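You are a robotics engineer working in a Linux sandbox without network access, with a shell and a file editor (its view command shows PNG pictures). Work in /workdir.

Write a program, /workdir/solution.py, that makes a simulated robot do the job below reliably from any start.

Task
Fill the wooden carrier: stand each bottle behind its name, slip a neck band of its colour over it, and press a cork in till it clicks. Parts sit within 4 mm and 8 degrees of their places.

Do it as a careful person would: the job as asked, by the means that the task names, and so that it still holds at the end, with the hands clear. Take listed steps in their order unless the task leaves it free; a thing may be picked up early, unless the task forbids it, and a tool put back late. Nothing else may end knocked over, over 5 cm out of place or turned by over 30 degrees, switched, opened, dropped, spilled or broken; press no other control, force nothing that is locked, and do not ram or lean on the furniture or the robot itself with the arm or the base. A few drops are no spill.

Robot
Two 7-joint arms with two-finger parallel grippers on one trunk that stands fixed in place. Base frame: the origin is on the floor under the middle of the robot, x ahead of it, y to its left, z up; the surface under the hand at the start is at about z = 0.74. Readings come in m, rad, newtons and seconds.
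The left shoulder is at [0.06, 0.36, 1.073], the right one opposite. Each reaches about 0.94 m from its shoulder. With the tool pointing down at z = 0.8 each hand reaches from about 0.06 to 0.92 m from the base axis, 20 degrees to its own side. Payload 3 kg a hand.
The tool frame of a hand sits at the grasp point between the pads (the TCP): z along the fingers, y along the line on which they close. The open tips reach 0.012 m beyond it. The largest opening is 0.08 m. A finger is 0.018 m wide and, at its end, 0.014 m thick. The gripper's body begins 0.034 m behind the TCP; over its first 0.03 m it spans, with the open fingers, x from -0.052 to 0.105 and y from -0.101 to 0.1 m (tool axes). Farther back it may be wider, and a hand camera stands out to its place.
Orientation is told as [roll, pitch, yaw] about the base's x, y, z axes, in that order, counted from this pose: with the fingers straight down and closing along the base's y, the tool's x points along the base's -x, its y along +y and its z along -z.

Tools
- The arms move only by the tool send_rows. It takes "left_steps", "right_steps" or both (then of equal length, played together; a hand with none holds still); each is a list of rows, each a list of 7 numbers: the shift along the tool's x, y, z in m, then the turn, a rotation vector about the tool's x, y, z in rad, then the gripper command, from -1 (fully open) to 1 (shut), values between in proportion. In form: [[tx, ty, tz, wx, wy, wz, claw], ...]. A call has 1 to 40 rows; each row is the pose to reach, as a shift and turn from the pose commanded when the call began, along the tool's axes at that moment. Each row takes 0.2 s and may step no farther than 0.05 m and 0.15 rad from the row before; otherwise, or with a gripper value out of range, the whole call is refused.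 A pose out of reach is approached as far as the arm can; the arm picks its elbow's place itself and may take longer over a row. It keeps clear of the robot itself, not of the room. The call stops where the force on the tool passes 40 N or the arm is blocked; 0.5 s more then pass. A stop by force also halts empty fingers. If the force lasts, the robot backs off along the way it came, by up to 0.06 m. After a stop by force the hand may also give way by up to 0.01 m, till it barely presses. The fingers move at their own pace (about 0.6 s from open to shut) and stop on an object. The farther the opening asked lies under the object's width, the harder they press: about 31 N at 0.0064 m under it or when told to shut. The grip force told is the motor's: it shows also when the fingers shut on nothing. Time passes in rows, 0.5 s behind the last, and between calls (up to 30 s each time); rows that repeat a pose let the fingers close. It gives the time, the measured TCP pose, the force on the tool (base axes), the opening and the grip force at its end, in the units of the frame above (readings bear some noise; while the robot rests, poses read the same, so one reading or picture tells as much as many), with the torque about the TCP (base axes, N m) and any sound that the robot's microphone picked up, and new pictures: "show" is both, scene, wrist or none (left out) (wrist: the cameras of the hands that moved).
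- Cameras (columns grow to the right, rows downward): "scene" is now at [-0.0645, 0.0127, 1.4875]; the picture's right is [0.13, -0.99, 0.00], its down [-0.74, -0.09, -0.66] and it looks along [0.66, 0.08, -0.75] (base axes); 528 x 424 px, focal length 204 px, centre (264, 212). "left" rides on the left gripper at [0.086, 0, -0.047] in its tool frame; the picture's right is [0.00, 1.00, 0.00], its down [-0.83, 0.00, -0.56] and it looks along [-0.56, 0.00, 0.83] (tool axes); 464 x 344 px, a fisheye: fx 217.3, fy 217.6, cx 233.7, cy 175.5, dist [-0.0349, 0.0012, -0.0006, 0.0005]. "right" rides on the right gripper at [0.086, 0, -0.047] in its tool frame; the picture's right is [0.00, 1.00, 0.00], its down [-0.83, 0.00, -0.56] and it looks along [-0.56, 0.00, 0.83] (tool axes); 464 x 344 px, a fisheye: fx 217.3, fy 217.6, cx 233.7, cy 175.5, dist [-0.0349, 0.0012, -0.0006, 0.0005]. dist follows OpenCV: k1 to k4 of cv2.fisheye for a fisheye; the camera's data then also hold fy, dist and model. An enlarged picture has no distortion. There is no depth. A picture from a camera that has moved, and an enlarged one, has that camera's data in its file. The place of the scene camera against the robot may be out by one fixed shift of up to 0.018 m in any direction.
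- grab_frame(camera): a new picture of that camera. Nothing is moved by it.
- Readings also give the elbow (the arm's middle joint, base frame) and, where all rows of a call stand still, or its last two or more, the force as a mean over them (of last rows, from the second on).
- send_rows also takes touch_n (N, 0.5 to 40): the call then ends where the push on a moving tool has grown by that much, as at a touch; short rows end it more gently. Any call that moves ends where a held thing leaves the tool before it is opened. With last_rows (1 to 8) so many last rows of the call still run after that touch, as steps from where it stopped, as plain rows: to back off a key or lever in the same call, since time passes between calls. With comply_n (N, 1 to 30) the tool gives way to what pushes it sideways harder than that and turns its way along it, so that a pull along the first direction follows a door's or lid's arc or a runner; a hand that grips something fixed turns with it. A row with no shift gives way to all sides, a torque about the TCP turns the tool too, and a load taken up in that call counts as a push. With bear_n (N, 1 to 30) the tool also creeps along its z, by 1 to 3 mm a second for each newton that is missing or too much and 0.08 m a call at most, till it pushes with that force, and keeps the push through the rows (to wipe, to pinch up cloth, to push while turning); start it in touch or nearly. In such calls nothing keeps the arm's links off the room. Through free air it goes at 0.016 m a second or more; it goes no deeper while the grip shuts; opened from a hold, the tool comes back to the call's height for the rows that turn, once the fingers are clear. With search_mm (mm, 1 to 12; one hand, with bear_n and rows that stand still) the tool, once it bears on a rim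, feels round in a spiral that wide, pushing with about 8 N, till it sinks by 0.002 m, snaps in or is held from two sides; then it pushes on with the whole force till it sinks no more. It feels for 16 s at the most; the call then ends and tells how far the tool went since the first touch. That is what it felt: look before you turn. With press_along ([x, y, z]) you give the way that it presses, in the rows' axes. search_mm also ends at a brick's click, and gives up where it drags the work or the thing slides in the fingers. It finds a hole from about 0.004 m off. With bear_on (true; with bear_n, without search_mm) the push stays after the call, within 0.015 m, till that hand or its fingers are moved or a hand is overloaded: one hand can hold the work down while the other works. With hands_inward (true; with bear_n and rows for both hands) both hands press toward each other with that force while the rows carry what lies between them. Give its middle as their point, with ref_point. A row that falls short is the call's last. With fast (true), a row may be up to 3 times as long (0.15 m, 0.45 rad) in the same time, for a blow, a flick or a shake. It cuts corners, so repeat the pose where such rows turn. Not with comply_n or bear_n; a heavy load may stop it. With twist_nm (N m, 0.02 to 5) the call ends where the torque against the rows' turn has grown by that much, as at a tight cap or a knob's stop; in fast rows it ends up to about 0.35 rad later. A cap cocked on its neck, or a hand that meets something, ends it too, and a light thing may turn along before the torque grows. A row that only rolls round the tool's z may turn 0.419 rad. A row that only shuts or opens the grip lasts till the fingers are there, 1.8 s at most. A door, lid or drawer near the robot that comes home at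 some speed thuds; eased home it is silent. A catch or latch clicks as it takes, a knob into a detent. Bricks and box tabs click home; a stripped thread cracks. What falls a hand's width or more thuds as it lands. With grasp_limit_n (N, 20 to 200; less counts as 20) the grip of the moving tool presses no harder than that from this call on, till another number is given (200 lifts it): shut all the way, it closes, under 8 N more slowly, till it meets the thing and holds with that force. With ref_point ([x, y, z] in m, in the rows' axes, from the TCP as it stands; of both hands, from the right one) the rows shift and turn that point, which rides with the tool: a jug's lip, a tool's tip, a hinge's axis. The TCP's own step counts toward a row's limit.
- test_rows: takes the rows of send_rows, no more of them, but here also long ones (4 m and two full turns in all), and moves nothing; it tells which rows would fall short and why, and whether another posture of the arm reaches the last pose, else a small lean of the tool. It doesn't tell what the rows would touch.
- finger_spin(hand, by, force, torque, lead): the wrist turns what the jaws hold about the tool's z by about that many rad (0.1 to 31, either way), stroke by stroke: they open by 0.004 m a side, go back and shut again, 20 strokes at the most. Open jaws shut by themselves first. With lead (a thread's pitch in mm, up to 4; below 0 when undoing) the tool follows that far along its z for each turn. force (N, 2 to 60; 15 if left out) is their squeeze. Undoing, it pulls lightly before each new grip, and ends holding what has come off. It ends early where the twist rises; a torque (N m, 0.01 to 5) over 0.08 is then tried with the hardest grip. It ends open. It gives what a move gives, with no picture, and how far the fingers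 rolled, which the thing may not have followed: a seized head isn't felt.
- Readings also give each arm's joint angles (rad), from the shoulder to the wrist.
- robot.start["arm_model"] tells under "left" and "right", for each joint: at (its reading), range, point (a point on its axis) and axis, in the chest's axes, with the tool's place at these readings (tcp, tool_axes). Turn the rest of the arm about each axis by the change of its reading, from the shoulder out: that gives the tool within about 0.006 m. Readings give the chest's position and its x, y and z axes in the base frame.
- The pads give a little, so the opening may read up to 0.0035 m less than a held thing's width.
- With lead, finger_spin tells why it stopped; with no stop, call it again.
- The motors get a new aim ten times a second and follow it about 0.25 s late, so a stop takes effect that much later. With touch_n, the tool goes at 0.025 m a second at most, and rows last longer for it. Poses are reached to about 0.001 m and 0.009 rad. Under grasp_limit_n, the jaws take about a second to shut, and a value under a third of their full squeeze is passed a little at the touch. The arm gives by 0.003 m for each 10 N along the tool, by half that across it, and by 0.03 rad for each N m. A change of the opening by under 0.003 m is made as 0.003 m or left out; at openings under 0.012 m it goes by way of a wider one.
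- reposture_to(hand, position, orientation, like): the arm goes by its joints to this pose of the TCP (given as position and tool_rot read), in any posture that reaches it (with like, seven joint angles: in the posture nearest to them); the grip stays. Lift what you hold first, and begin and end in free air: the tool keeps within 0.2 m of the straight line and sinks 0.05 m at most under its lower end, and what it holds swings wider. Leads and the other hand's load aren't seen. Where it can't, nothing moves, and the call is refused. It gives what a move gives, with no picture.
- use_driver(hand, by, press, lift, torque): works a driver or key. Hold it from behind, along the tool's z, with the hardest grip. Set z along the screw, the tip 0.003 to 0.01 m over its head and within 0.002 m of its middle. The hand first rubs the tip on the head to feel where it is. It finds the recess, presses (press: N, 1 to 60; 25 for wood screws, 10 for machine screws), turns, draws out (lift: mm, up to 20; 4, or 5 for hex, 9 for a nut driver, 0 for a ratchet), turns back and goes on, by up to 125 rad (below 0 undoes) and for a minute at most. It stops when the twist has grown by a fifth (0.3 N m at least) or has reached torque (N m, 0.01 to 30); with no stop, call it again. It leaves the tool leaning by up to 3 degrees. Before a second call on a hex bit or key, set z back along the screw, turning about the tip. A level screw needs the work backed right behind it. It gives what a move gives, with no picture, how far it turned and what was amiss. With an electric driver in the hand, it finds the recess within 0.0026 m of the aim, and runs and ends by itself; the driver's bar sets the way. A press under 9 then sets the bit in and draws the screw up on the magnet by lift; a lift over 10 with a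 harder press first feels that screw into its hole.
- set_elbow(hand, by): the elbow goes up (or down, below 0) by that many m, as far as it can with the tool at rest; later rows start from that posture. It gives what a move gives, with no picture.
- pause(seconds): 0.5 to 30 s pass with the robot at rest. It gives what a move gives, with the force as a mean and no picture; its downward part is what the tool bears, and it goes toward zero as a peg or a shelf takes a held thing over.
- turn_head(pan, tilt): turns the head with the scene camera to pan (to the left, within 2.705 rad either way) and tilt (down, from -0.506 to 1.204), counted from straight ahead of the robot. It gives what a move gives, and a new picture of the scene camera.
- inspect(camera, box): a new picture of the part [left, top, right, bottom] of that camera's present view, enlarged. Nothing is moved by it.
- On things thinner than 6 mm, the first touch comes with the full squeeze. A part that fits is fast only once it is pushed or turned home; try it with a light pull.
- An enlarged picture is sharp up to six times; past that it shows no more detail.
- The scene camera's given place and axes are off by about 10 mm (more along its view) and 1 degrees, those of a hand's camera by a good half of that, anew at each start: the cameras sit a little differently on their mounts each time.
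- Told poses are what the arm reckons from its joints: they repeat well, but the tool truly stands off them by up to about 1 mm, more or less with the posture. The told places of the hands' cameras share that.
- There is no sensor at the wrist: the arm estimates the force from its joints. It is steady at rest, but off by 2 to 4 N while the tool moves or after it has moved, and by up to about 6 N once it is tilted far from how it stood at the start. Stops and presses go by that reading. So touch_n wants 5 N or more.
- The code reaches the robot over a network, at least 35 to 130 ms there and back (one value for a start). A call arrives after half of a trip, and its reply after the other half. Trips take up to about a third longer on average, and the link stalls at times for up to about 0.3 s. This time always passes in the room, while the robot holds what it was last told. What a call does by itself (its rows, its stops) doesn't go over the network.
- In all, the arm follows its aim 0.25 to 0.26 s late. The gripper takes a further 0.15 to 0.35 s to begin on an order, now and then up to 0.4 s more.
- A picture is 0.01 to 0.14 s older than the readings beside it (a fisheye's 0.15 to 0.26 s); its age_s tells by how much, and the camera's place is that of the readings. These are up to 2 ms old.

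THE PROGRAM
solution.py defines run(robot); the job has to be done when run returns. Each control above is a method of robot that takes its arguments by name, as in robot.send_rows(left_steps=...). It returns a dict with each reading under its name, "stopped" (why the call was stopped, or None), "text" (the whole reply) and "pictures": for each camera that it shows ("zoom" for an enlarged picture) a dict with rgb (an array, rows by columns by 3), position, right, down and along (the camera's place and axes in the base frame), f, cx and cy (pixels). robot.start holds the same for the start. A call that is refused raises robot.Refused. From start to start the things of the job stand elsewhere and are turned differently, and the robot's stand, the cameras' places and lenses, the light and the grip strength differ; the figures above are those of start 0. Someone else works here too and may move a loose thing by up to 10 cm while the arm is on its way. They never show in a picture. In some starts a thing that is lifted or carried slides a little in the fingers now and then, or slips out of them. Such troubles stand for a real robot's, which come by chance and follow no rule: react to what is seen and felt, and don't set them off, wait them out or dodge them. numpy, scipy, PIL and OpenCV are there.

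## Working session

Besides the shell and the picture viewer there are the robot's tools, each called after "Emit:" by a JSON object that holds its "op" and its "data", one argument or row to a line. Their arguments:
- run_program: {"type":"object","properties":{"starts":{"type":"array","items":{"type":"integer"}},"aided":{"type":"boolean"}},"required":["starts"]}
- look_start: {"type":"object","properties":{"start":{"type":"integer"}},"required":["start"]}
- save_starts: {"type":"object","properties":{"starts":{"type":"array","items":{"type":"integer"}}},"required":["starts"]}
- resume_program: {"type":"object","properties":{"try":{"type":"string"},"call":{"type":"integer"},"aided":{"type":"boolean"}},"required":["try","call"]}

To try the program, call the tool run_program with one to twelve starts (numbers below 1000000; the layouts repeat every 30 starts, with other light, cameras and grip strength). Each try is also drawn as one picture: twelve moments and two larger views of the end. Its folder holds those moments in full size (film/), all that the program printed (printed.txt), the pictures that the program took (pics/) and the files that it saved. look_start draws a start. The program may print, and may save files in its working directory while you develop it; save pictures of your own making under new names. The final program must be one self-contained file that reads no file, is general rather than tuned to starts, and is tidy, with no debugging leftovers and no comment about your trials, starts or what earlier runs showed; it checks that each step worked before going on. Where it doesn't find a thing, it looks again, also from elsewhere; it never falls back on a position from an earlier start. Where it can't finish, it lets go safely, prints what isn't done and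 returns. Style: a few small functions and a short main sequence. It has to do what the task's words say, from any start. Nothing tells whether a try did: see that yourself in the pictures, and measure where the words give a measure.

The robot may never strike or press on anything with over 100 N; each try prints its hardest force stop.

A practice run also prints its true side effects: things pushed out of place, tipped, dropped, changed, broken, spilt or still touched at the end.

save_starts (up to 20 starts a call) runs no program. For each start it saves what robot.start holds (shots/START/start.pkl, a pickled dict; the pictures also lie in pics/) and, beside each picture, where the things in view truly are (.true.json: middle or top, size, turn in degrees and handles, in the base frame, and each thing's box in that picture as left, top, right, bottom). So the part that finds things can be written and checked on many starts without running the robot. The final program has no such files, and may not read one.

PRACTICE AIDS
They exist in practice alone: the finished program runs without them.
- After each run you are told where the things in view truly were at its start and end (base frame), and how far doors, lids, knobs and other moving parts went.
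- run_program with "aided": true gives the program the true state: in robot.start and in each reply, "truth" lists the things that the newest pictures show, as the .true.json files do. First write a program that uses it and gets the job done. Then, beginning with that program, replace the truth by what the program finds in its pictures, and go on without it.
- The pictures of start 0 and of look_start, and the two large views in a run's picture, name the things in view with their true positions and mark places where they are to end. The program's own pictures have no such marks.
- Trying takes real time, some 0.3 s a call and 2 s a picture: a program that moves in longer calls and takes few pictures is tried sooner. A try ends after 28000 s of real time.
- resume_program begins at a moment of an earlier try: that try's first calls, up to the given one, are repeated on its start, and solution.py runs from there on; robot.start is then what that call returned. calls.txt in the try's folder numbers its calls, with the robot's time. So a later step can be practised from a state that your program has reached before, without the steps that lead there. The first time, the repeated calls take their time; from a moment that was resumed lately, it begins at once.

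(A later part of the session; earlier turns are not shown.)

Emit:
{"op": "run_program", "data": {
  "starts": [1,2,5,7,8,11,13,14],
  "aided": true
}}

```text
start 1: the program ran to its end; ended at 51 s after 34 calls; force stops 0; side effects: none; picture: runs/010_start1/film.png
truly, at the start (base frame, m): wooden carrier middle [0.669, 0.093, 0.767], turned -86.0 degrees; cherry cordial bottle middle [0.649, 0.376, 0.8], turned -76.0 degrees; neck band middle [0.484, -0.037, 0.748], turned -94.0 degrees; cherry cordial bottle middle [0.505, 0.272, 0.8], turned -103.0 degrees; neck band middle [0.518, 0.127, 0.748], turned 105.0 degrees; quince cordial bottle middle [0.736, 0.393, 0.8], turned -53.0 degrees; neck band middle [0.545, 0.072, 0.748], turned -94.0 degrees; quince cordial bottle middle [0.615, 0.273, 0.8], turned -115.0 degrees; neck band middle [0.479, -0.164, 0.748], turned -93.0 degrees; mint cordial bottle middle [0.525, 0.345, 0.8], turned -63.0 degrees; neck band middle [0.437, 0.114, 0.748], turned -97.0 degrees; mint cordial bottle middle [0.741, 0.294, 0.8], turned -71.0 degrees; neck band middle [0.462, 0.028, 0.748], turned 177.0 degrees; cork stopper middle [0.567, -0.131, 0.754], turned -116.0 degrees; cork stopper middle [0.546, -0.242, 0.754], turned -11.0 degrees; cork stopper middle [0.836, -0.127, 0.754], turned 61.0 degrees
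truly, at the end (base frame, m): wooden carrier middle [0.669, 0.093, 0.767], turned -86.0 degrees; cherry cordial bottle middle [0.649, 0.376, 0.8], turned -76.0 degrees; neck band middle [0.484, -0.037, 0.748], turned -94.0 degrees; cherry cordial bottle middle [0.505, 0.272, 0.8], turned -103.0 degrees; neck band middle [0.518, 0.127, 0.748], turned 105.0 degrees; quince cordial bottle middle [0.736, 0.393, 0.8], turned -53.0 degrees; neck band middle [0.545, 0.072, 0.748], turned -94.0 degrees; quince cordial bottle middle [0.615, 0.273, 0.8], turned -115.0 degrees; neck band middle [0.479, -0.164, 0.748], turned -93.0 degrees; mint cordial bottle middle [0.525, 0.345, 0.8], turned -63.0 degrees; neck band middle [0.437, 0.114, 0.748], turned -97.0 degrees; mint cordial bottle middle [0.741, 0.294, 0.8], turned -71.0 degrees; neck band middle [0.462, 0.028, 0.748], turned 177.0 degrees; cork stopper middle [0.567, -0.131, 0.754], turned -116.0 degrees; cork stopper middle [0.546, -0.242, 0.754], turned -11.0 degrees; cork stopper middle [0.836, -0.127, 0.754], turned 61.0 degrees
.08 g 0.1 stop 
left t 9.8 p [0.5631 0.1393 0.9348] err mm [-0.7  0.2 -0.2] rot [-0.003 -0.003  0.003] F [1.5, 1.3, 2.2] w 0.08 g 0.1 stop 
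left t 12.7 p [0.6525 0.1564 0.9616] err mm [ 0.2 -0.2 -0.7] rot [-0.003  0.003 -0.001] F [1.0, 1.3, 0.7] w 0.08 g 0.1 stop 
left t 15.7 p [0.6126 0.1666 1.0907] err mm [-0.3 -0.4  0.5] rot [ 0.003 -0.005 -0.005] F [2.4, 0.0, -0.7] w 0.08 g 0.0 stop 
left t 18.1 p [0.6046 0.3542 1.0904] err mm [-0.8 -0.2  0.2] rot [0.    0.006 0.005] F [0.6, 0.2, -0.6] w 0.08 g 0.0 stop 
left t 20.7 p [0.3458 0.356  1.089 ] err mm [ 0.4  0.8 -1.2] rot [-0.    -0.001  0.003] F [0.9, 0.5, 0.7] w 0.08 g 0.0 stop 
left t 22.9 p [0.3611 0.1884 1.0904] err mm [-1.6 -0.4  0.2] rot [-0.001 -0.002 -0.005] F [0.3, 1.0, -0.5] w 0.08 g 0.1 stop 
left t 24.9 p [0.4004 0.4503 1.1005] err mm [0.4 0.3 0.5] rot [ 0.     0.002 -0.002] F [0.7, -0.9, -0.8] w 0.08 g 0.0 stop 
right t 28.7 p [0.6677 0.027  0.9618] err mm [ 0.8 -0.3 -0.5] rot [ 0.004 -0.    -0.001] F [-0.5, 0.2, 0.8] w 0.08 g 0.1 stop 
right t 31.7 p [0.5767 0.0242 0.935 ] err mm [-0.1 -0.2  0. ] rot [-0.002 -0.001  0.002] F [-0.7, 0.8, 0.4] w 0.08 g 0.0 stop 
right t 34.8 p [0.6051 0.1098 0.9622] err mm [-0.4 -0.1 -0.1] rot [-0.001  0.003 -0.003] F [-0.3, 0.7, 0.0] w 0.08 g 0.1 stop 
right t 37.5 p [ 0.6125 -0.1697  1.0912] err mm [-0.1  0.7  1. ] rot [-0.002 -0.005 -0.002] F [0.0, 0.8, 0.0] w 0.08 g 0.0 stop 
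right t 39.7 p [ 0.5764 -0.3345  1.0898] err mm [ 0.8 -0.7 -0.4] rot [-0.002  0.005  0.006] F [-0.4, 1.6, 0.0] w 0.08 g 0.1 stop 
right t 42.3 p [ 0.3459 -0.3366  1.0893] err mm [ 0.1  0.9 -0.9] rot [-0.001  0.001 -0.005] F [1.1, 0.6, 0.1] w 0.08 g 0.1 stop 
right t 44.4 p [ 0.3639 -0.1755  1.0914] err mm [-0.7  0.6  1.2] rot [ 0.005 -0.001  0.001] F [-0.5, 0.3, -0.2] w 0.08 g 0.0 stop 
right t 48.1 p [ 0.8234 -0.3208  1.0983] err mm [-126.6   39.2   -1.7] rot [-0.01   0.018  0.122] F [-0.2, 0.3, 0.0] w 0.08 g 0.0 stop 
.721, -0.115]
right_elbow: [0.3689, -0.3421, 1.1769]
right hand out of reach, approached as far as the arm can: row 12 (row 12: the arm is stretched; short by 0.045 m and 0.035 rad)
right joints allow a turn about the tool's z of: [2.094, -3.665]
chest position: [0.0, -0.0002, 1.073]
chest axes: [[1.0, -0.0001, 0.0001], [0.0001, 1.0, 0.0001], [-0.0001, -0.0001, 1.0]]
head pan, tilt: [0.075, 0.838]
right t 51.2 p [ 0.5998 -0.3588  1.1002] err mm [-0.2  1.2  0.2] rot [ 0.007 -0.002 -0.007] F [-0.1, 0.5, -0.4] w 0.08 g 0.1 stop 
REAL 1798284985.4159608 1798285061.4783003

start 2: the program ran to its end; ended at 49 s after 34 calls; force stops 0; side effects: none; picture: runs/010_start2/film.png
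truly, at the start (base frame, m): wooden carrier middle [0.645, 0.2, 0.767], turned -90.0 degrees; cherry cordial bottle middle [0.649, 0.468, 0.8], turned -71.0 degrees; neck band middle [0.529, -0.009, 0.748], turned -108.0 degrees; cherry cordial bottle middle [0.492, 0.372, 0.8], turned -107.0 degrees; neck band middle [0.456, 0.186, 0.748], turned -157.0 degrees; quince cordial bottle middle [0.721, 0.493, 0.8], turned -71.0 degrees; neck band middle [0.515, 0.171, 0.748], turned -98.0 degrees; quince cordial bottle middle [0.646, 0.38, 0.8], turned -85.0 degrees; neck band middle [0.536, -0.13, 0.748], turned -79.0 degrees; mint cordial bottle middle [0.568, 0.378, 0.8], turned -68.0 degrees; neck band middle [0.44, 0.254, 0.748], turned -89.0 degrees; mint cordial bottle middle [0.713, 0.363, 0.8], turned -94.0 degrees; neck band middle [0.478, 0.107, 0.748], turned -94.0 degrees; cork stopper middle [0.652, -0.158, 0.754], turned 61.0 degrees; cork stopper middle [0.779, 0.043, 0.754], turned -47.0 degrees; cork stopper middle [0.802, 0.154, 0.754], turned 143.0 degrees
truly, at the end (base frame, m): wooden carrier middle [0.645, 0.2, 0.767], turned -90.0 degrees; cherry cordial bottle middle [0.649, 0.468, 0.8], turned -71.0 degrees; neck band middle [0.529, -0.009, 0.748], turned -108.0 degrees; cherry cordial bottle middle [0.492, 0.372, 0.8], turned -107.0 degrees; neck band middle [0.456, 0.186, 0.748], turned -157.0 degrees; quince cordial bottle middle [0.721, 0.493, 0.8], turned -71.0 degrees; neck band middle [0.515, 0.171, 0.748], turned -98.0 degrees; quince cordial bottle middle [0.646, 0.38, 0.8], turned -85.0 degrees; neck band middle [0.536, -0.13, 0.748], turned -79.0 degrees; mint cordial bottle middle [0.568, 0.378, 0.8], turned -68.0 degrees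; neck band middle [0.44, 0.254, 0.748], turned -89.0 degrees; mint cordial bottle middle [0.713, 0.363, 0.8], turned -94.0 degrees; neck band middle [0.478, 0.107, 0.748], turned -94.0 degrees; cork stopper middle [0.652, -0.158, 0.754], turned 61.0 degrees; cork stopper middle [0.779, 0.043, 0.754], turned -47.0 degrees; cork stopper middle [0.802, 0.154, 0.754], turned 143.0 degrees
344 0.2306 0.935 ] err mm [0.2 0.3 0. ] rot [-0.002  0.003  0.006] F [0.7, -1.2, -2.5] w 0.0801 g 0.0 stop 
left t 12.7 p [0.6189 0.2595 0.9624] err mm [-0.3 -1.   0.1] rot [-0.001 -0.003 -0.001] F [0.8, -0.9, -0.8] w 0.0801 g 0.1 stop 
left t 15.5 p [0.5835 0.2554 1.0905] err mm [-0.5 -0.6  0.3] rot [ 0.005 -0.001  0.   ] F [1.3, 0.0, -2.2] w 0.0801 g 0.0 stop 
left t 17.7 p [0.5838 0.44   1.0903] err mm [0.9 0.2 0.1] rot [-0.003 -0.002 -0.004] F [1.2, 2.0, -2.1] w 0.0801 g 0.0 stop 
left t 20.1 p [0.325  0.4267 1.0899] err mm [-0.5 -0.5 -0.3] rot [0.004 0.004 0.002] F [2.6, 1.7, -2.3] w 0.0801 g 0.1 stop 
left t 22.3 p [0.3282 0.2712 1.0912] err mm [ 0.1 -0.6  1. ] rot [-0.004 -0.005  0.002] F [2.2, 1.9, -0.6] w 0.0801 g 0.1 stop 
left t 23.9 p [0.3997 0.4503 1.1004] err mm [-0.3  0.3  0.4] rot [-0.002  0.001 -0.002] F [-0.1, 1.4, -0.4] w 0.0801 g 0.1 stop 
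right t 28.1 p [0.651  0.1355 0.9629] err mm [-0.1  1.   0.6] rot [-0.002 -0.    -0.001] F [-0.6, -0.4, -0.5] w 0.0801 g 0.0 stop 
right t 30.9 p [0.5619 0.1197 0.9351] err mm [-0.1 -0.8  0.1] rot [0.006 0.003 0.001] F [-0.5, 0.2, 0.1] w 0.0801 g 0.0 stop 
right t 33.7 p [0.5793 0.2097 0.9614] err mm [-0.6  0.8 -0.9] rot [-0.004 -0.005  0.002] F [0.5, 0.1, -1.0] w 0.0801 g 0.0 stop 
right t 36.5 p [ 0.5967 -0.0821  1.0902] err mm [ 0.3 -0.5  0. ] rot [ 0.001  0.002 -0.003] F [-0.8, 0.7, 0.2] w 0.0801 g 0.0 stop 
right t 38.5 p [ 0.5549 -0.249   1.0908] err mm [0.3 0.2 0.6] rot [-0.005  0.002  0.002] F [-0.6, -0.2, -0.5] w 0.0801 g 0.0 stop 
right t 40.9 p [ 0.3289 -0.2644  1.0895] err mm [-0.2  0.2 -0.7] rot [ 0.005 -0.     0.003] F [-0.2, -0.8, -0.1] w 0.0801 g 0.0 stop 
right t 42.9 p [ 0.3564 -0.0898  1.0893] err mm [ 0.1  0.2 -0.9] rot [-0.004 -0.003 -0.002] F [-0.2, 0.3, 0.2] w 0.0801 g 0.1 stop 
right t 46.3 p [ 0.8229 -0.3045  1.097 ] err mm [-127.1   55.5   -3. ] rot [-0.008  0.018  0.155] F [1.1, -0.5, -0.4] w 0.0801 g 0.1 stop 
22, 1.719, -0.126]
right_elbow: [0.3689, -0.3361, 1.1761]
right hand out of reach, approached as far as the arm can: row 12 (row 12: the arm is stretched; short by 0.01 m and 0.017 rad)
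right joints allow a turn about the tool's z of: [2.269, -3.491]
chest position: [0.0003, -0.0002, 1.073]
chest axes: [[1.0, 0.0, -0.0004], [0.0, 1.0, 0.0002], [0.0004, -0.0002, 1.0]]
head pan, tilt: [0.222, 0.826]
right t 49.4 p [ 0.6004 -0.3587  1.1003] err mm [0.4 1.3 0.3] rot [-0.002 -0.     0.003] F [-1.2, -0.1, 0.6] w 0.0801 g 0.0 stop 
REAL 1798284985.4173572 1798285063.1033013

start 5: the program ran to its end; ended at 48 s after 34 calls; force stops 0; side effects: none; picture: runs/010_start5/film.png
truly, at the start (base frame, m): wooden carrier middle [0.753, -0.011, 0.767], turned -91.0 degrees; cherry cordial bottle middle [0.759, 0.28, 0.8], turned -82.0 degrees; neck band middle [0.514, -0.065, 0.748], turned -78.0 degrees; cherry cordial bottle middle [0.623, 0.172, 0.8], turned -102.0 degrees; neck band middle [0.626, 0.035, 0.748], turned -109.0 degrees; quince cordial bottle middle [0.826, 0.259, 0.8], turned -99.0 degrees; neck band middle [0.623, -0.038, 0.748], turned -90.0 degrees; quince cordial bottle middle [0.693, 0.155, 0.8], turned -77.0 degrees; neck band middle [0.536, -0.201, 0.748], turned -76.0 degrees; mint cordial bottle middle [0.691, 0.265, 0.8], turned -100.0 degrees; neck band middle [0.619, 0.104, 0.748], turned 170.0 degrees; mint cordial bottle middle [0.834, 0.167, 0.8], turned -86.0 degrees; neck band middle [0.587, -0.132, 0.748], turned -102.0 degrees; cork stopper middle [0.561, 0.07, 0.754], turned -56.0 degrees; cork stopper middle [0.649, -0.326, 0.754], turned -45.0 degrees; cork stopper middle [0.892, -0.198, 0.754], turned -172.0 degrees
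truly, at the end (base frame, m): wooden carrier middle [0.753, -0.011, 0.767], turned -91.0 degrees; cherry cordial bottle middle [0.759, 0.28, 0.8], turned -82.0 degrees; neck band middle [0.514, -0.065, 0.748], turned -78.0 degrees; cherry cordial bottle middle [0.623, 0.172, 0.8], turned -102.0 degrees; neck band middle [0.626, 0.035, 0.748], turned -109.0 degrees; quince cordial bottle middle [0.826, 0.259, 0.8], turned -99.0 degrees; neck band middle [0.623, -0.038, 0.748], turned -90.0 degrees; quince cordial bottle middle [0.693, 0.155, 0.8], turned -77.0 degrees; neck band middle [0.536, -0.201, 0.748], turned -76.0 degrees; mint cordial bottle middle [0.691, 0.265, 0.8], turned -100.0 degrees; neck band middle [0.619, 0.104, 0.748], turned 170.0 degrees; mint cordial bottle middle [0.834, 0.167, 0.8], turned -86.0 degrees; neck band middle [0.587, -0.132, 0.748], turned -102.0 degrees; cork stopper middle [0.561, 0.07, 0.754], turned -56.0 degrees; cork stopper middle [0.649, -0.326, 0.754], turned -45.0 degrees; cork stopper middle [0.892, -0.198, 0.754], turned -172.0 degrees
t 9.3 p [0.6524 0.0431 0.9355] err mm [ 0.7 -0.1  0.5] rot [ 0.001  0.002 -0.   ] F [-0.3, -0.2, 0.1] w 0.08 g 0.1 stop 
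left t 12.2 p [0.7404 0.0539 0.9628] err mm [-0.9  0.2  0.5] rot [ 0.002  0.002 -0.001] F [-0.8, 0.2, -0.1] w 0.08 g 0.1 stop 
left t 15.1 p [0.7011 0.0734 1.09  ] err mm [ 0.1 -0.1 -0.2] rot [ 0.003 -0.003 -0.001] F [-0.8, 0.0, 0.0] w 0.08 g 0.0 stop 
left t 17.3 p [0.6901 0.2688 1.0897] err mm [-0.7  0.6 -0.5] rot [-0.002  0.001 -0.   ] F [-0.6, 1.4, 0.7] w 0.08 g 0.2 stop 
left t 19.8 p [0.4325 0.2767 1.0893] err mm [-0.  -1.1 -0.9] rot [0.    0.001 0.006] F [-0.2, -0.6, 0.5] w 0.08 g 0.1 stop 
left t 22.0 p [0.4516 0.0937 1.091 ] err mm [-0.8 -0.3  0.8] rot [-0.003 -0.005 -0.003] F [-0.8, -0.7, 0.7] w 0.08 g 0.1 stop 
left t 24.5 p [0.4007 0.4503 1.1007] err mm [0.7 0.3 0.7] rot [ 0.002  0.002 -0.003] F [-0.8, -1.2, 0.3] w 0.08 g 0.1 stop 
right t 28.1 p [ 0.74  -0.077  0.962] err mm [ 0.3 -1.6 -0.3] rot [ 0.002  0.002 -0.007] F [-0.7, -1.1, -0.6] w 0.08 g 0.0 stop 
right t 31.0 p [ 0.6509 -0.063   0.9355] err mm [ 0.5 -0.3  0.5] rot [-0.002 -0.001  0.008] F [-0.4, -0.2, -1.4] w 0.08 g 0.0 stop 
right t 33.9 p [0.6938 0.0171 0.9618] err mm [ 0.5  0.5 -0.5] rot [ 0.002  0.005 -0.001] F [-1.3, -1.9, -0.7] w 0.08 g 0.1 stop 
right t 36.5 p [ 0.6895 -0.2533  1.0907] err mm [-1.8 -0.   0.5] rot [ 0.    -0.002 -0.003] F [0.2, -1.2, -0.1] w 0.08 g 0.0 stop 
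right t 38.6 p [ 0.6596 -0.4179  1.0903] err mm [-0.4  0.2  0.1] rot [-0.    -0.002  0.001] F [-0.3, -1.0, 1.7] w 0.08 g 0.0 stop 
right t 41.1 p [ 0.4307 -0.412   1.0905] err mm [-0.   0.3  0.3] rot [-0.004  0.005 -0.   ] F [-0.1, -0.6, 0.7] w 0.08 g 0.0 stop 
right t 43.1 p [ 0.4352 -0.2488  1.0901] err mm [ 0.3  0.1 -0.1] rot [ 0.004 -0.005 -0.   ] F [0.3, -1.2, 0.5] w 0.08 g 0.0 stop 
right t 46.2 p [ 0.8227 -0.3336  1.0972] err mm [-127.3   26.4   -2.8] rot [-0.006  0.025  0.072] F [1.1, -0.3, -0.3] w 0.08 g 0.1 stop 
, 0.215, 1.721, -0.079]
right_elbow: [0.369, -0.3469, 1.1791]
right hand out of reach, approached as far as the arm can: row 10 (row 10: the arm is stretched; short by 0.043 m and 0.017 rad)
right joints allow a turn about the tool's z of: [2.094, -3.665]
chest position: [0.0001, -0.0001, 1.0728]
chest axes: [[1.0, -0.0001, 0.0], [0.0001, 1.0, 0.0], [0.0, 0.0, 1.0]]
head pan, tilt: [-0.066, 0.789]
right t 48.4 p [ 0.5998 -0.3586  1.0992] err mm [-0.2  1.4 -0.8] rot [-0.001 -0.003 -0.002] F [-0.5, -0.3, 0.1] w 0.08 g 0.1 stop 
REAL 1798285025.7805505 1798285099.5270352

start 7: the program ran to its end; ended at 50 s after 34 calls; force stops 0; side effects: none; picture: runs/010_start7/film.png
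truly, at the start (base frame, m): wooden carrier middle [0.745, 0.05, 0.767], turned -90.0 degrees; cherry cordial bottle middle [0.753, 0.299, 0.8], turned -70.0 degrees; neck band middle [0.542, -0.036, 0.748], turned -77.0 degrees; cherry cordial bottle middle [0.608, 0.218, 0.8], turned 152.0 degrees; neck band middle [0.586, 0.086, 0.748], turned -89.0 degrees; quince cordial bottle middle [0.92, 0.284, 0.8], turned 95.0 degrees; neck band middle [0.63, 0.023, 0.748], turned -100.0 degrees; quince cordial bottle middle [0.685, 0.229, 0.8], turned -87.0 degrees; neck band middle [0.612, -0.204, 0.748], turned -73.0 degrees; mint cordial bottle middle [0.632, 0.32, 0.8], turned -79.0 degrees; neck band middle [0.607, 0.15, 0.748], turned -101.0 degrees; mint cordial bottle middle [0.888, 0.124, 0.8], turned -85.0 degrees; neck band middle [0.571, 0.034, 0.748], turned -85.0 degrees; cork stopper middle [0.87, 0.023, 0.754], turned -153.0 degrees; cork stopper middle [0.886, -0.251, 0.754], turned 128.0 degrees; cork stopper middle [0.546, -0.208, 0.754], turned 11.0 degrees
truly, at the end (base frame, m): wooden carrier middle [0.745, 0.05, 0.767], turned -90.0 degrees; cherry cordial bottle middle [0.753, 0.299, 0.8], turned -70.0 degrees; neck band middle [0.542, -0.036, 0.748], turned -77.0 degrees; cherry cordial bottle middle [0.608, 0.218, 0.8], turned 152.0 degrees; neck band middle [0.586, 0.086, 0.748], turned -89.0 degrees; quince cordial bottle middle [0.92, 0.284, 0.8], turned 95.0 degrees; neck band middle [0.63, 0.023, 0.748], turned -100.0 degrees; quince cordial bottle middle [0.685, 0.229, 0.8], turned -87.0 degrees; neck band middle [0.612, -0.204, 0.748], turned -73.0 degrees; mint cordial bottle middle [0.632, 0.32, 0.8], turned -79.0 degrees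; neck band middle [0.607, 0.15, 0.748], turned -101.0 degrees; mint cordial bottle middle [0.888, 0.124, 0.8], turned -85.0 degrees; neck band middle [0.571, 0.034, 0.748], turned -85.0 degrees; cork stopper middle [0.87, 0.023, 0.754], turned -153.0 degrees; cork stopper middle [0.886, -0.251, 0.754], turned 128.0 degrees; cork stopper middle [0.546, -0.208, 0.754], turned 11.0 degrees
0.935 ] err mm [ 0.3 -0.3  0. ] rot [0.003 0.002 0.002] F [-0.7, 1.4, -2.1] w 0.0801 g 0.0 stop 
left t 12.2 p [0.7289 0.114  0.9621] err mm [-0.1  0.2 -0.2] rot [-0.003  0.004 -0.003] F [0.3, 1.8, -1.5] w 0.0801 g 0.0 stop 
left t 15.1 p [0.6898 0.1265 1.0902] err mm [0.1 0.  0. ] rot [-0.003 -0.001  0.001] F [1.8, 1.3, -1.1] w 0.0801 g 0.0 stop 
left t 17.4 p [0.6816 0.3184 1.0907] err mm [-0.1 -0.4  0.5] rot [-0.    -0.001 -0.002] F [0.7, 1.6, 0.3] w 0.0801 g 0.1 stop 
left t 19.8 p [0.4221 0.3235 1.0898] err mm [ 0.   0.1 -0.4] rot [-0.002  0.001 -0.   ] F [0.1, 0.1, -1.4] w 0.0801 g 0.0 stop 
left t 21.9 p [0.4387 0.1458 1.0893] err mm [-0.   0.  -0.9] rot [0.007 0.002 0.003] F [0.5, 0.3, -1.8] w 0.0801 g 0.1 stop 
left t 24.8 p [0.4024 0.4497 1.1   ] err mm [ 2.4 -0.3  0. ] rot [-0.003  0.    -0.003] F [-0.1, -0.4, -1.1] w 0.0801 g 0.2 stop 
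right t 28.6 p [ 0.7367 -0.015   0.9629] err mm [0.3 0.2 0.6] rot [-0.002 -0.002  0.003] F [-0.2, -1.4, -0.8] w 0.0801 g 0.0 stop 
right t 31.5 p [ 0.6466 -0.009   0.9352] err mm [0.2 0.  0.2] rot [-0.001  0.005 -0.001] F [-0.3, -0.3, 0.3] w 0.0801 g 0.1 stop 
right t 34.4 p [0.6835 0.0726 0.9623] err mm [ 0.  -0.6  0. ] rot [ 0.001 -0.004  0.001] F [-0.5, -0.6, -0.1] w 0.0801 g 0.1 stop 
right t 37.1 p [ 0.6846 -0.2028  1.0899] err mm [-0.8 -0.2 -0.3] rot [ 0.    -0.002 -0.001] F [-0.9, -0.3, -0.1] w 0.0801 g 0.0 stop 
right t 39.1 p [ 0.6508 -0.3677  1.0895] err mm [-0.6  0.5 -0.7] rot [0.002 0.005 0.002] F [-0.3, -0.9, -0.1] w 0.0801 g 0.1 stop 
right t 41.6 p [ 0.4215 -0.3666  1.0896] err mm [ 0.1  0.7 -0.6] rot [ 0.002 -0.006 -0.003] F [0.4, -1.4, 0.6] w 0.0801 g 0.1 stop 
right t 43.7 p [ 0.4325 -0.2021  1.0896] err mm [ 0.5  0.1 -0.6] rot [-0.003  0.002 -0.001] F [-0.8, 0.0, -1.5] w 0.0801 g 0.0 stop 
right t 46.9 p [ 0.8224 -0.3214  1.097 ] err mm [-127.6   38.6   -3. ] rot [-0.008  0.024  0.101] F [-0.6, -0.4, -0.3] w 0.0801 g 0.1 stop 
0.126, 1.726, -0.075]
right_elbow: [0.3699, -0.343, 1.1751]
right hand out of reach, approached as far as the arm can: row 10 (row 10: the arm is stretched; short by 0.008 m and 0.0 rad)
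right joints allow a turn about the tool's z of: [2.094, -3.665]
chest position: [-0.0001, -0.0, 1.0731]
chest axes: [[1.0, 0.0, 0.0001], [0.0, 1.0, -0.0001], [-0.0001, 0.0001, 1.0]]
head pan, tilt: [0.099, 0.782]
right t 50.1 p [ 0.6005 -0.3585  1.0993] err mm [ 0.5  1.5 -0.7] rot [ 0.002  0.003 -0.   ] F [-0.2, -0.7, -0.9] w 0.0801 g 0.1 stop 
REAL 1798285026.4445977 1798285099.1348178

start 8: the program ran to its end; ended at 51 s after 34 calls; force stops 0; side effects: none; picture: runs/010_start8/film.png
truly, at the start (base frame, m): wooden carrier middle [0.728, 0.093, 0.767], turned -90.0 degrees; cherry cordial bottle middle [0.762, 0.353, 0.8], turned -92.0 degrees; neck band middle [0.611, -0.063, 0.748], turned -97.0 degrees; cherry cordial bottle middle [0.668, 0.271, 0.8], turned -122.0 degrees; neck band middle [0.602, 0.127, 0.748], turned -85.0 degrees; quince cordial bottle middle [0.913, 0.354, 0.8], turned -86.0 degrees; neck band middle [0.604, 0.068, 0.748], turned -99.0 degrees; quince cordial bottle middle [0.762, 0.285, 0.8], turned -99.0 degrees; neck band middle [0.567, -0.17, 0.748], turned 51.0 degrees; mint cordial bottle middle [0.679, 0.382, 0.8], turned -34.0 degrees; neck band middle [0.58, 0.207, 0.748], turned -96.0 degrees; mint cordial bottle middle [0.887, 0.275, 0.8], turned -128.0 degrees; neck band middle [0.607, 0.006, 0.748], turned -72.0 degrees; cork stopper middle [0.534, 0.075, 0.754], turned 67.0 degrees; cork stopper middle [0.876, 0.097, 0.754], turned -20.0 degrees; cork stopper middle [0.634, -0.244, 0.754], turned -94.0 degrees
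truly, at the end (base frame, m): wooden carrier middle [0.728, 0.093, 0.767], turned -90.0 degrees; cherry cordial bottle middle [0.762, 0.353, 0.8], turned -92.0 degrees; neck band middle [0.611, -0.063, 0.748], turned -97.0 degrees; cherry cordial bottle middle [0.668, 0.271, 0.8], turned -122.0 degrees; neck band middle [0.602, 0.127, 0.748], turned -85.0 degrees; quince cordial bottle middle [0.913, 0.354, 0.8], turned -86.0 degrees; neck band middle [0.604, 0.068, 0.748], turned -99.0 degrees; quince cordial bottle middle [0.762, 0.285, 0.8], turned -99.0 degrees; neck band middle [0.567, -0.17, 0.748], turned 51.0 degrees; mint cordial bottle middle [0.679, 0.382, 0.8], turned -34.0 degrees; neck band middle [0.58, 0.207, 0.748], turned -96.0 degrees; mint cordial bottle middle [0.887, 0.275, 0.8], turned -128.0 degrees; neck band middle [0.607, 0.006, 0.748], turned -72.0 degrees; cork stopper middle [0.534, 0.075, 0.754], turned 67.0 degrees; cork stopper middle [0.876, 0.097, 0.754], turned -20.0 degrees; cork stopper middle [0.634, -0.244, 0.754], turned -94.0 degrees
354 0.9357] err mm [ 0.7 -0.2  0.7] rot [-0.006  0.002  0.001] F [0.9, 0.9, -0.4] w 0.0801 g 0.1 stop 
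left t 14.3 p [0.7094 0.1559 0.9619] err mm [ 0.2 -0.1 -0.4] rot [ 0.005  0.002 -0.005] F [-0.3, 0.8, 0.6] w 0.0801 g 0.0 stop 
left t 17.2 p [0.6699 0.1635 1.0905] err mm [-0.9 -0.4  0.3] rot [-0.005 -0.    -0.001] F [-0.6, 0.3, -1.9] w 0.0801 g 0.0 stop 
left t 19.5 p [0.6639 0.3545 1.0905] err mm [-0.5  0.2  0.3] rot [ 0.002 -0.001  0.004] F [0.3, -0.5, -0.1] w 0.0801 g 0.1 stop 
left t 21.9 p [0.4048 0.3557 1.0901] err mm [ 0.4  0.7 -0.1] rot [ 0.002 -0.001 -0.005] F [0.3, 0.0, -0.4] w 0.0801 g 0.0 stop 
left t 24.0 p [0.4185 0.1818 1.0905] err mm [ 0.2 -0.5  0.3] rot [-0.002 -0.     0.001] F [0.7, 0.2, 0.4] w 0.0801 g 0.1 stop 
left t 25.8 p [0.3994 0.4503 1.101 ] err mm [-0.6  0.3  1. ] rot [-0.005  0.002  0.   ] F [-0.5, 0.6, -1.0] w 0.0801 g 0.1 stop 
right t 29.8 p [0.7223 0.0276 0.9616] err mm [-0.8  0.2 -0.7] rot [0.    0.    0.003] F [0.4, -0.7, -1.7] w 0.0801 g 0.1 stop 
right t 32.7 p [0.6333 0.0288 0.9353] err mm [0.4 0.3 0.3] rot [ 0.001  0.004 -0.003] F [0.4, 0.4, -1.5] w 0.0801 g 0.1 stop 
right t 35.5 p [0.6647 0.1128 0.9621] err mm [-0.6  0.1 -0.2] rot [ 0.001 -0.003  0.   ] F [0.4, 0.2, -0.3] w 0.0801 g 0.0 stop 
right t 38.2 p [ 0.6711 -0.1675  1.091 ] err mm [ 0.5 -0.3  0.8] rot [-0.004 -0.    -0.   ] F [-0.4, -1.2, -1.2] w 0.0801 g 0.1 stop 
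right t 40.3 p [ 0.6344 -0.3334  1.0898] err mm [-0.1 -0.2 -0.4] rot [0.004 0.001 0.005] F [0.3, -0.5, -1.1] w 0.0801 g 0.1 stop 
right t 42.7 p [ 0.4049 -0.3352  1.0899] err mm [ 0.2  1.  -0.3] rot [ 0.002  0.003 -0.008] F [0.6, 0.3, -1.8] w 0.0801 g 0.2 stop 
right t 44.8 p [ 0.4193 -0.1686  1.0901] err mm [-0.6  0.9 -0.1] rot [-0.002 -0.001  0.005] F [-0.8, -0.3, 0.4] w 0.0801 g 0.0 stop 
right t 48.0 p [ 0.8227 -0.3158  1.0972] err mm [-127.3   44.2   -2.8] rot [-0.004  0.021  0.115] F [-0.2, -0.3, -2.1] w 0.0801 g 0.2 stop 
.742, -0.098]
right_elbow: [0.3719, -0.342, 1.1691]
right hand out of reach, approached as far as the arm can: row 10 (row 10: the arm is stretched; short by 0.005 m and 0.0 rad)
right joints allow a turn about the tool's z of: [2.094, -3.491]
chest position: [0.0002, -0.0002, 1.073]
chest axes: [[1.0, -0.0001, -0.0001], [0.0001, 1.0, 0.0002], [0.0001, -0.0002, 1.0]]
head pan, tilt: [0.171, 0.721]
right t 50.5 p [ 0.5995 -0.3603  1.1003] err mm [-0.5 -0.3  0.3] rot [-0.002 -0.002  0.002] F [1.7, 0.2, -2.6] w 0.0801 g 0.0 stop 
REAL 1798284986.3468893 1798285062.4393632

start 11: the program ran to its end; ended at 49 s after 34 calls; force stops 0; side effects: none; picture: runs/010_start11/film.png
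truly, at the start (base frame, m): wooden carrier middle [0.707, 0.149, 0.767], turned -84.0 degrees; cherry cordial bottle middle [0.707, 0.419, 0.8], turned -64.0 degrees; neck band middle [0.459, 0.1, 0.748], turned 172.0 degrees; cherry cordial bottle middle [0.58, 0.321, 0.8], turned -101.0 degrees; neck band middle [0.527, 0.198, 0.748], turned -83.0 degrees; quince cordial bottle middle [0.82, 0.419, 0.8], turned -82.0 degrees; neck band middle [0.541, 0.111, 0.748], turned -86.0 degrees; quince cordial bottle middle [0.695, 0.341, 0.8], turned -88.0 degrees; neck band middle [0.587, -0.082, 0.748], turned -129.0 degrees; mint cordial bottle middle [0.624, 0.449, 0.8], turned -83.0 degrees; neck band middle [0.518, 0.267, 0.748], turned 170.0 degrees; mint cordial bottle middle [0.848, 0.193, 0.8], turned -104.0 degrees; neck band middle [0.548, 0.046, 0.748], turned -57.0 degrees; cork stopper middle [0.445, -0.045, 0.754], turned 168.0 degrees; cork stopper middle [0.738, -0.194, 0.752], turned 162.0 degrees; cork stopper middle [0.851, 0.096, 0.754], turned 175.0 degrees
truly, at the end (base frame, m): wooden carrier middle [0.707, 0.149, 0.767], turned -84.0 degrees; cherry cordial bottle middle [0.707, 0.419, 0.8], turned -64.0 degrees; neck band middle [0.459, 0.1, 0.748], turned 172.0 degrees; cherry cordial bottle middle [0.58, 0.321, 0.8], turned -101.0 degrees; neck band middle [0.527, 0.198, 0.748], turned -83.0 degrees; quince cordial bottle middle [0.82, 0.419, 0.8], turned -82.0 degrees; neck band middle [0.541, 0.111, 0.748], turned -86.0 degrees; quince cordial bottle middle [0.695, 0.341, 0.8], turned -88.0 degrees; neck band middle [0.587, -0.082, 0.748], turned -129.0 degrees; mint cordial bottle middle [0.624, 0.449, 0.8], turned -83.0 degrees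; neck band middle [0.518, 0.267, 0.748], turned 170.0 degrees; mint cordial bottle middle [0.848, 0.193, 0.8], turned -104.0 degrees; neck band middle [0.548, 0.046, 0.748], turned -57.0 degrees; cork stopper middle [0.445, -0.045, 0.754], turned 168.0 degrees; cork stopper middle [0.738, -0.194, 0.752], turned 162.0 degrees; cork stopper middle [0.851, 0.096, 0.754], turned 175.0 degrees
] w 0.08 g 0.1 stop 
left t 9.9 p [0.5976 0.1848 0.9356] err mm [-0.2  0.2  0.6] rot [0.002 0.    0.005] F [0.0, -0.6, 0.4] w 0.08 g 0.0 stop 
left t 12.7 p [0.6838 0.2098 0.9617] err mm [-0.3 -0.8 -0.6] rot [-0.005  0.004 -0.003] F [-0.4, -0.9, 0.6] w 0.08 g 0.0 stop 
left t 15.6 p [0.6475 0.2124 1.0903] err mm [0.  0.7 0.1] rot [ 0.001 -0.004 -0.004] F [-0.9, -0.7, -1.3] w 0.08 g 0.0 stop 
left t 17.8 p [0.6435 0.3999 1.0896] err mm [-0.2  0.  -0.6] rot [-0.005  0.003 -0.003] F [-0.4, 0.5, 0.6] w 0.08 g 0.0 stop 
left t 20.3 p [0.3841 0.3933 1.0902] err mm [-0.1 -1.5  0. ] rot [ 0.    -0.004  0.005] F [-1.8, 0.7, 0.2] w 0.08 g 0.0 stop 
left t 22.3 p [0.3922 0.2278 1.0896] err mm [-0.6 -0.4 -0.6] rot [0.    0.001 0.002] F [-0.5, 0.9, -1.6] w 0.08 g 0.0 stop 
left t 24.0 p [0.401  0.4503 1.101 ] err mm [1.  0.3 1. ] rot [-0.005  0.003 -0.004] F [-1.0, -0.7, 0.0] w 0.08 g 0.1 stop 
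right t 28.2 p [0.7065 0.0834 0.9627] err mm [-0.2  0.1  0.4] rot [-0.002  0.004  0.002] F [0.8, -1.6, 1.3] w 0.08 g 0.2 stop 
right t 31.1 p [0.6172 0.0779 0.9351] err mm [ 0.5 -0.1  0.1] rot [-0.    -0.    -0.001] F [0.1, 0.7, 1.8] w 0.08 g 0.0 stop 
right t 33.9 p [0.6427 0.1644 0.9624] err mm [-0.3  0.2  0.1] rot [ 0.002 -0.003  0.001] F [0.5, -1.3, 0.7] w 0.08 g 0.0 stop 
right t 36.6 p [ 0.6517 -0.1208  1.09  ] err mm [-1.4  0.1 -0.2] rot [-0.003 -0.    -0.006] F [0.3, -0.8, 2.8] w 0.08 g 0.0 stop 
right t 38.6 p [ 0.6149 -0.2887  1.0897] err mm [ 0.4 -0.5 -0.5] rot [ 0.004 -0.001  0.007] F [-0.2, -1.3, 1.4] w 0.08 g 0.1 stop 
right t 41.1 p [ 0.3864 -0.2954  1.0901] err mm [ 0.5  1.1 -0.1] rot [-0.004  0.    -0.005] F [0.0, -1.3, 0.7] w 0.08 g 0.1 stop 
right t 43.1 p [ 0.4064 -0.1253  1.0907] err mm [0.1 0.5 0.5] rot [0.003 0.001 0.   ] F [-0.6, -1.4, 0.7] w 0.08 g 0.1 stop 
right t 46.5 p [ 0.8217 -0.3064  1.0984] err mm [-128.3   53.6   -1.6] rot [-0.009  0.022  0.138] F [0.5, -1.2, 2.0] w 0.08 g 0.1 stop 
.244, 1.714, -0.117]
right_elbow: [0.367, -0.335, 1.1809]
right hand out of reach, approached as far as the arm can: row 11 (row 11: the arm is stretched; short by 0.012 m and 0.017 rad)
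right joints allow a turn about the tool's z of: [2.094, -3.665]
chest position: [-0.0, -0.0001, 1.0731]
chest axes: [[1.0, 0.0, 0.0001], [0.0, 1.0, -0.0001], [-0.0001, 0.0001, 1.0]]
head pan, tilt: [0.171, 0.834]
right t 48.9 p [ 0.5998 -0.3599  1.0993] err mm [-0.2  0.1 -0.7] rot [ 0.002 -0.003 -0.003] F [0.5, -0.6, 0.7] w 0.08 g 0.0 stop 
REAL 1798284986.671859 1798285061.9516997

start 13: the program ran to its end; ended at 51 s after 34 calls; force stops 0; side effects: none; picture: runs/010_start13/film.png
truly, at the start (base frame, m): wooden carrier middle [0.754, 0.053, 0.767], turned -91.0 degrees; cherry cordial bottle middle [0.766, 0.317, 0.8], turned -67.0 degrees; neck band middle [0.55, -0.104, 0.748], turned -99.0 degrees; cherry cordial bottle middle [0.675, 0.223, 0.8], turned -115.0 degrees; neck band middle [0.586, 0.073, 0.748], turned -111.0 degrees; quince cordial bottle middle [0.849, 0.332, 0.8], turned 17.0 degrees; neck band middle [0.595, 0.004, 0.748], turned -91.0 degrees; quince cordial bottle middle [0.763, 0.242, 0.8], turned -97.0 degrees; neck band middle [0.654, -0.241, 0.748], turned -102.0 degrees; mint cordial bottle middle [0.651, 0.309, 0.8], turned -67.0 degrees; neck band middle [0.593, 0.209, 0.748], turned 129.0 degrees; mint cordial bottle middle [0.849, 0.25, 0.8], turned -98.0 degrees; neck band middle [0.612, -0.062, 0.748], turned -90.0 degrees; cork stopper middle [0.589, -0.253, 0.754], turned 75.0 degrees; cork stopper middle [0.9, -0.069, 0.754], turned -85.0 degrees; cork stopper middle [0.669, -0.151, 0.754], turned 5.0 degrees
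truly, at the end (base frame, m): wooden carrier middle [0.754, 0.053, 0.767], turned -91.0 degrees; cherry cordial bottle middle [0.766, 0.317, 0.8], turned -67.0 degrees; neck band middle [0.55, -0.104, 0.748], turned -99.0 degrees; cherry cordial bottle middle [0.675, 0.223, 0.8], turned -115.0 degrees; neck band middle [0.586, 0.073, 0.748], turned -111.0 degrees; quince cordial bottle middle [0.849, 0.332, 0.8], turned 17.0 degrees; neck band middle [0.595, 0.004, 0.748], turned -91.0 degrees; quince cordial bottle middle [0.763, 0.242, 0.8], turned -97.0 degrees; neck band middle [0.654, -0.241, 0.748], turned -102.0 degrees; mint cordial bottle middle [0.651, 0.309, 0.8], turned -67.0 degrees; neck band middle [0.593, 0.209, 0.748], turned 129.0 degrees; mint cordial bottle middle [0.849, 0.25, 0.8], turned -98.0 degrees; neck band middle [0.612, -0.062, 0.748], turned -90.0 degrees; cork stopper middle [0.589, -0.253, 0.754], turned 75.0 degrees; cork stopper middle [0.9, -0.069, 0.754], turned -85.0 degrees; cork stopper middle [0.669, -0.151, 0.754], turned 5.0 degrees
 err mm [-0.6 -0.1  0.3] rot [-0.002 -0.004  0.002] F [-0.2, 0.4, 1.9] w 0.0802 g 0.1 stop 
left t 12.6 p [0.7378 0.1169 0.9608] err mm [ 0.3  0.3 -1.5] rot [0.001 0.005 0.003] F [-0.3, -0.6, 1.1] w 0.0802 g 0.1 stop 
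left t 15.8 p [0.6982 0.1288 1.0908] err mm [-0.2  0.3  0.6] rot [-0.002  0.002 -0.001] F [-0.1, 0.9, 0.0] w 0.0802 g 0.0 stop 
left t 18.2 p [0.6911 0.3212 1.09  ] err mm [ 0.5 -0.  -0.2] rot [-0.004 -0.002 -0.004] F [-0.5, 1.6, 1.0] w 0.0802 g 0.1 stop 
left t 20.8 p [0.4311 0.3243 1.0898] err mm [ 0.1 -1.1 -0.4] rot [ 0.002 -0.001  0.002] F [0.8, -1.0, 0.7] w 0.0802 g 0.0 stop 
left t 22.9 p [0.4468 0.1473 1.0895] err mm [-0.1 -0.1 -0.7] rot [-0.001 -0.002 -0.001] F [-1.1, 1.4, 2.8] w 0.0802 g 0.1 stop 
left t 25.3 p [0.3988 0.4499 1.1014] err mm [-1.2 -0.1  1.4] rot [-0.005  0.003  0.003] F [-2.0, -1.4, 1.8] w 0.0802 g 0.0 stop 
right t 29.3 p [ 0.7459 -0.0121  0.9622] err mm [ 0.7  0.1 -0.1] rot [-0.002  0.    -0.002] F [-0.9, -1.7, -0.5] w 0.0802 g 0.1 stop 
right t 32.3 p [ 0.6548 -0.0058  0.9355] err mm [-0.5 -0.   0.5] rot [0.002 0.001 0.001] F [-1.3, -1.6, -0.1] w 0.0802 g 0.1 stop 
right t 35.3 p [0.6933 0.0764 0.9623] err mm [0.8 0.  0. ] rot [ 0.    -0.004  0.   ] F [-2.9, -1.6, -1.0] w 0.0802 g 0.0 stop 
right t 38.1 p [ 0.6944 -0.1995  1.0902] err mm [-0.1  0.2  0. ] rot [-0.003  0.002  0.002] F [-0.4, -0.6, 0.1] w 0.0802 g 0.0 stop 
right t 40.2 p [ 0.6598 -0.366   1.0896] err mm [-0.6 -0.3 -0.6] rot [ 0.003 -0.001 -0.003] F [-0.1, -1.7, -1.2] w 0.0802 g 0.0 stop 
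right t 42.8 p [ 0.4306 -0.3656  1.0902] err mm [ 0.2 -0.5  0. ] rot [ 0.003 -0.001  0.002] F [-2.2, -0.7, -0.2] w 0.0802 g 0.0 stop 
right t 45.0 p [ 0.4409 -0.199   1.0899] err mm [-0.   0.  -0.3] rot [-0.002  0.     0.   ] F [-1.3, -1.7, 0.4] w 0.0802 g 0.1 stop 
right t 48.2 p [ 0.8224 -0.3203  1.0961] err mm [-127.6   39.7   -3.9] rot [-0.01   0.026  0.096] F [-1.2, -0.4, 0.2] w 0.0802 g 0.1 stop 
0.106, 1.71, -0.066]
right_elbow: [0.3682, -0.3421, 1.181]
right hand out of reach, approached as far as the arm can: row 10 (row 10: the arm is stretched; short by 0.045 m and 0.035 rad)
right joints allow a turn about the tool's z of: [2.094, -3.665]
chest position: [0.0, -0.0002, 1.0732]
chest axes: [[1.0, 0.0, -0.0001], [0.0, 1.0, 0.0002], [0.0001, -0.0002, 1.0]]
head pan, tilt: [0.017, 0.834]
right t 51.3 p [ 0.6003 -0.3597  1.1003] err mm [0.3 0.3 0.3] rot [-0.     0.002  0.009] F [-1.4, -2.1, -1.1] w 0.0802 g 0.0 stop 
REAL 1798285023.5104575 1798285099.0780818

start 14: the program ran to its end; ended at 51 s after 34 calls; force stops 0; side effects: none; picture: runs/010_start14/film.png
truly, at the start (base frame, m): wooden carrier middle [0.632, 0.206, 0.767], turned -88.0 degrees; cherry cordial bottle middle [0.668, 0.48, 0.8], turned -86.0 degrees; neck band middle [0.532, 0.045, 0.748], turned -77.0 degrees; cherry cordial bottle middle [0.552, 0.372, 0.8], turned -101.0 degrees; neck band middle [0.499, 0.23, 0.748], turned 97.0 degrees; quince cordial bottle middle [0.805, 0.415, 0.8], turned -52.0 degrees; neck band middle [0.49, 0.169, 0.748], turned -88.0 degrees; quince cordial bottle middle [0.655, 0.382, 0.8], turned -108.0 degrees; neck band middle [0.518, -0.119, 0.748], turned -57.0 degrees; mint cordial bottle middle [0.597, 0.462,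 0.8], turned -55.0 degrees; neck band middle [0.513, 0.293, 0.748], turned -86.0 degrees; mint cordial bottle middle [0.766, 0.335, 0.8], turned -103.0 degrees; neck band middle [0.498, 0.099, 0.748], turned -87.0 degrees; cork stopper middle [0.436, 0.248, 0.754], turned -38.0 degrees; cork stopper middle [0.525, -0.188, 0.754], turned 131.0 degrees; cork stopper middle [0.83, 0.211, 0.754], turned 0.0 degrees
truly, at the end (base frame, m): wooden carrier middle [0.632, 0.206, 0.767], turned -88.0 degrees; cherry cordial bottle middle [0.668, 0.48, 0.8], turned -86.0 degrees; neck band middle [0.532, 0.045, 0.748], turned -77.0 degrees; cherry cordial bottle middle [0.552, 0.372, 0.8], turned -101.0 degrees; neck band middle [0.499, 0.23, 0.748], turned 97.0 degrees; quince cordial bottle middle [0.805, 0.415, 0.8], turned -52.0 degrees; neck band middle [0.49, 0.169, 0.748], turned -88.0 degrees; quince cordial bottle middle [0.655, 0.382, 0.8], turned -108.0 degrees; neck band middle [0.518, -0.119, 0.748], turned -57.0 degrees; mint cordial bottle middle [0.597, 0.462, 0.8], turned -55.0 degrees; neck band middle [0.513, 0.293, 0.748], turned -86.0 degrees; mint cordial bottle middle [0.766, 0.335, 0.8], turned -103.0 degrees; neck band middle [0.498, 0.099, 0.748], turned -87.0 degrees; cork stopper middle [0.436, 0.248, 0.754], turned -38.0 degrees; cork stopper middle [0.525, -0.188, 0.754], turned 131.0 degrees; cork stopper middle [0.83, 0.211, 0.754], turned 0.0 degrees
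[0.5211 0.2364 0.9349] err mm [ 0.1  0.5 -0.1] rot [-0.     0.007  0.002] F [2.2, 1.0, 1.0] w 0.0802 g 0.0 stop 
left t 13.4 p [0.6057 0.2663 0.9628] err mm [-0.2 -0.   0.5] rot [-0.004 -0.004 -0.001] F [-1.4, 1.0, 0.0] w 0.0802 g 0.0 stop 
left t 16.3 p [0.5702 0.2611 1.09  ] err mm [-0.6 -0.2 -0.2] rot [-0.001 -0.004 -0.003] F [1.2, -0.3, -0.2] w 0.0802 g 0.1 stop 
left t 18.6 p [0.5706 0.4441 1.0906] err mm [ 0.4 -0.1  0.4] rot [0.005 0.002 0.005] F [0.1, 0.5, 0.3] w 0.0802 g 0.1 stop 
left t 21.1 p [0.3131 0.4305 1.0897] err mm [-0.2  0.2 -0.5] rot [-0.007  0.003 -0.007] F [0.8, 0.4, 1.2] w 0.0802 g 0.1 stop 
left t 23.4 p [0.3151 0.2772 1.0898] err mm [ 0.2 -0.1 -0.4] rot [ 0.003 -0.002  0.003] F [0.2, 1.4, 0.9] w 0.0802 g 0.1 stop 
left t 25.2 p [0.4008 0.4509 1.1   ] err mm [0.8 0.9 0. ] rot [ 0.002  0.003 -0.002] F [-0.4, 0.3, 1.0] w 0.0802 g 0.0 stop 
right t 29.4 p [0.637  0.141  0.9623] err mm [-2.2  0.3  0. ] rot [-0.002  0.002  0.003] F [-0.9, -0.6, 0.4] w 0.0802 g 0.0 stop 
right t 32.3 p [0.5505 0.1257 0.9351] err mm [0.2 0.5 0.1] rot [0.005 0.001 0.003] F [0.7, -0.9, -0.9] w 0.0802 g 0.0 stop 
right t 35.2 p [0.5671 0.2129 0.9624] err mm [ 0.4 -1.   0.1] rot [ 0.     0.    -0.006] F [-0.3, -1.3, -0.4] w 0.0802 g 0.1 stop 
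right t 38.1 p [ 0.5846 -0.0766  1.0906] err mm [0.2 0.8 0.4] rot [-0.     0.001  0.002] F [0.6, -0.5, -0.2] w 0.0802 g 0.0 stop 
right t 40.2 p [ 0.5425 -0.2451  1.09  ] err mm [ 0.5 -0.1 -0.2] rot [-0.002  0.001  0.005] F [-1.3, 0.6, -1.0] w 0.0802 g 0.1 stop 
right t 42.7 p [ 0.3175 -0.2609  1.0894] err mm [ 0.3  0.8 -0.8] rot [-0.     0.001 -0.004] F [0.7, -0.8, 1.7] w 0.0802 g 0.1 stop 
right t 44.8 p [ 0.3454 -0.0864  1.0908] err mm [-0.1  0.   0.6] rot [ 0.001 -0.001 -0.003] F [0.3, -0.8, -1.4] w 0.0802 g 0.0 stop 
right t 48.3 p [ 0.8224 -0.3004  1.0984] err mm [-127.6   59.6   -1.6] rot [-0.011  0.018  0.166] F [-1.4, 0.0, 0.1] w 0.0802 g 0.0 stop 
.218, 1.71, -0.131]
right_elbow: [0.367, -0.3331, 1.181]
right hand out of reach, approached as far as the arm can: row 12 (row 12: the arm is stretched; short by 0.009 m and 0.017 rad)
right joints allow a turn about the tool's z of: [2.269, -3.491]
chest position: [0.0001, 0.0001, 1.0728]
chest axes: [[1.0, 0.0, -0.0001], [0.0, 1.0, 0.0001], [0.0001, -0.0001, 1.0]]
head pan, tilt: [0.293, 0.935]
right t 51.3 p [ 0.6006 -0.3592  1.0997] err mm [ 0.6  0.8 -0.3] rot [ 0.    -0.002  0.004] F [-0.4, 0.2, -1.3] w 0.0802 g 0.1 stop 
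REAL 1798285025.7392652 1798285100.975301
```

```bash
cd /workdir; grep REAL runs/*/printed.txt; tail -n 9 runs/01?_start13/printed.txt | cut -c1-300
```

```text
runs/009_start0/printed.txt:REAL 173.96575593948364
runs/010_start1/printed.txt:REAL 1798284985.4159608 1798285061.4783003
runs/010_start11/printed.txt:REAL 1798284986.671859 1798285061.9516997
runs/010_start13/printed.txt:REAL 1798285023.5104575 1798285099.0780818
runs/010_start14/printed.txt:REAL 1798285025.7392652 1798285100.975301
runs/010_start2/printed.txt:REAL 1798284985.4173572 1798285063.1033013
runs/010_start5/printed.txt:REAL 1798285025.7805505 1798285099.5270352
runs/010_start7/printed.txt:REAL 1798285026.4445977 1798285099.1348178
runs/010_start8/printed.txt:REAL 1798284986.3468893 1798285062.4393632
0.106, 1.71, -0.066]
right_elbow: [0.3682, -0.3421, 1.181]
right hand out of reach, approached as far as the arm can: row 10 (row 10: the arm is stretched; short by 0.045 m and 0.035 rad)
right joints allow a turn about the tool's z of: [2.094, -3.665]
chest position: [0.0, -0.0002, 1.0732]
chest axes: [[1.0, 0.0, -0.0001], [0.0, 1.0, 0.0002], [0.0001, -0.0002, 1.0]]
head pan, tilt: [0.017, 0.834]
right t 51.3 p [ 0.6003 -0.3597  1.1003] err mm [0.3 0.3 0.3] rot [-0.     0.002  0.009] F [-1.4, -2.1, -1.1] w 0.0802 g 0.0 stop 
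REAL 1798285023.5104575 1798285099.0780818
```

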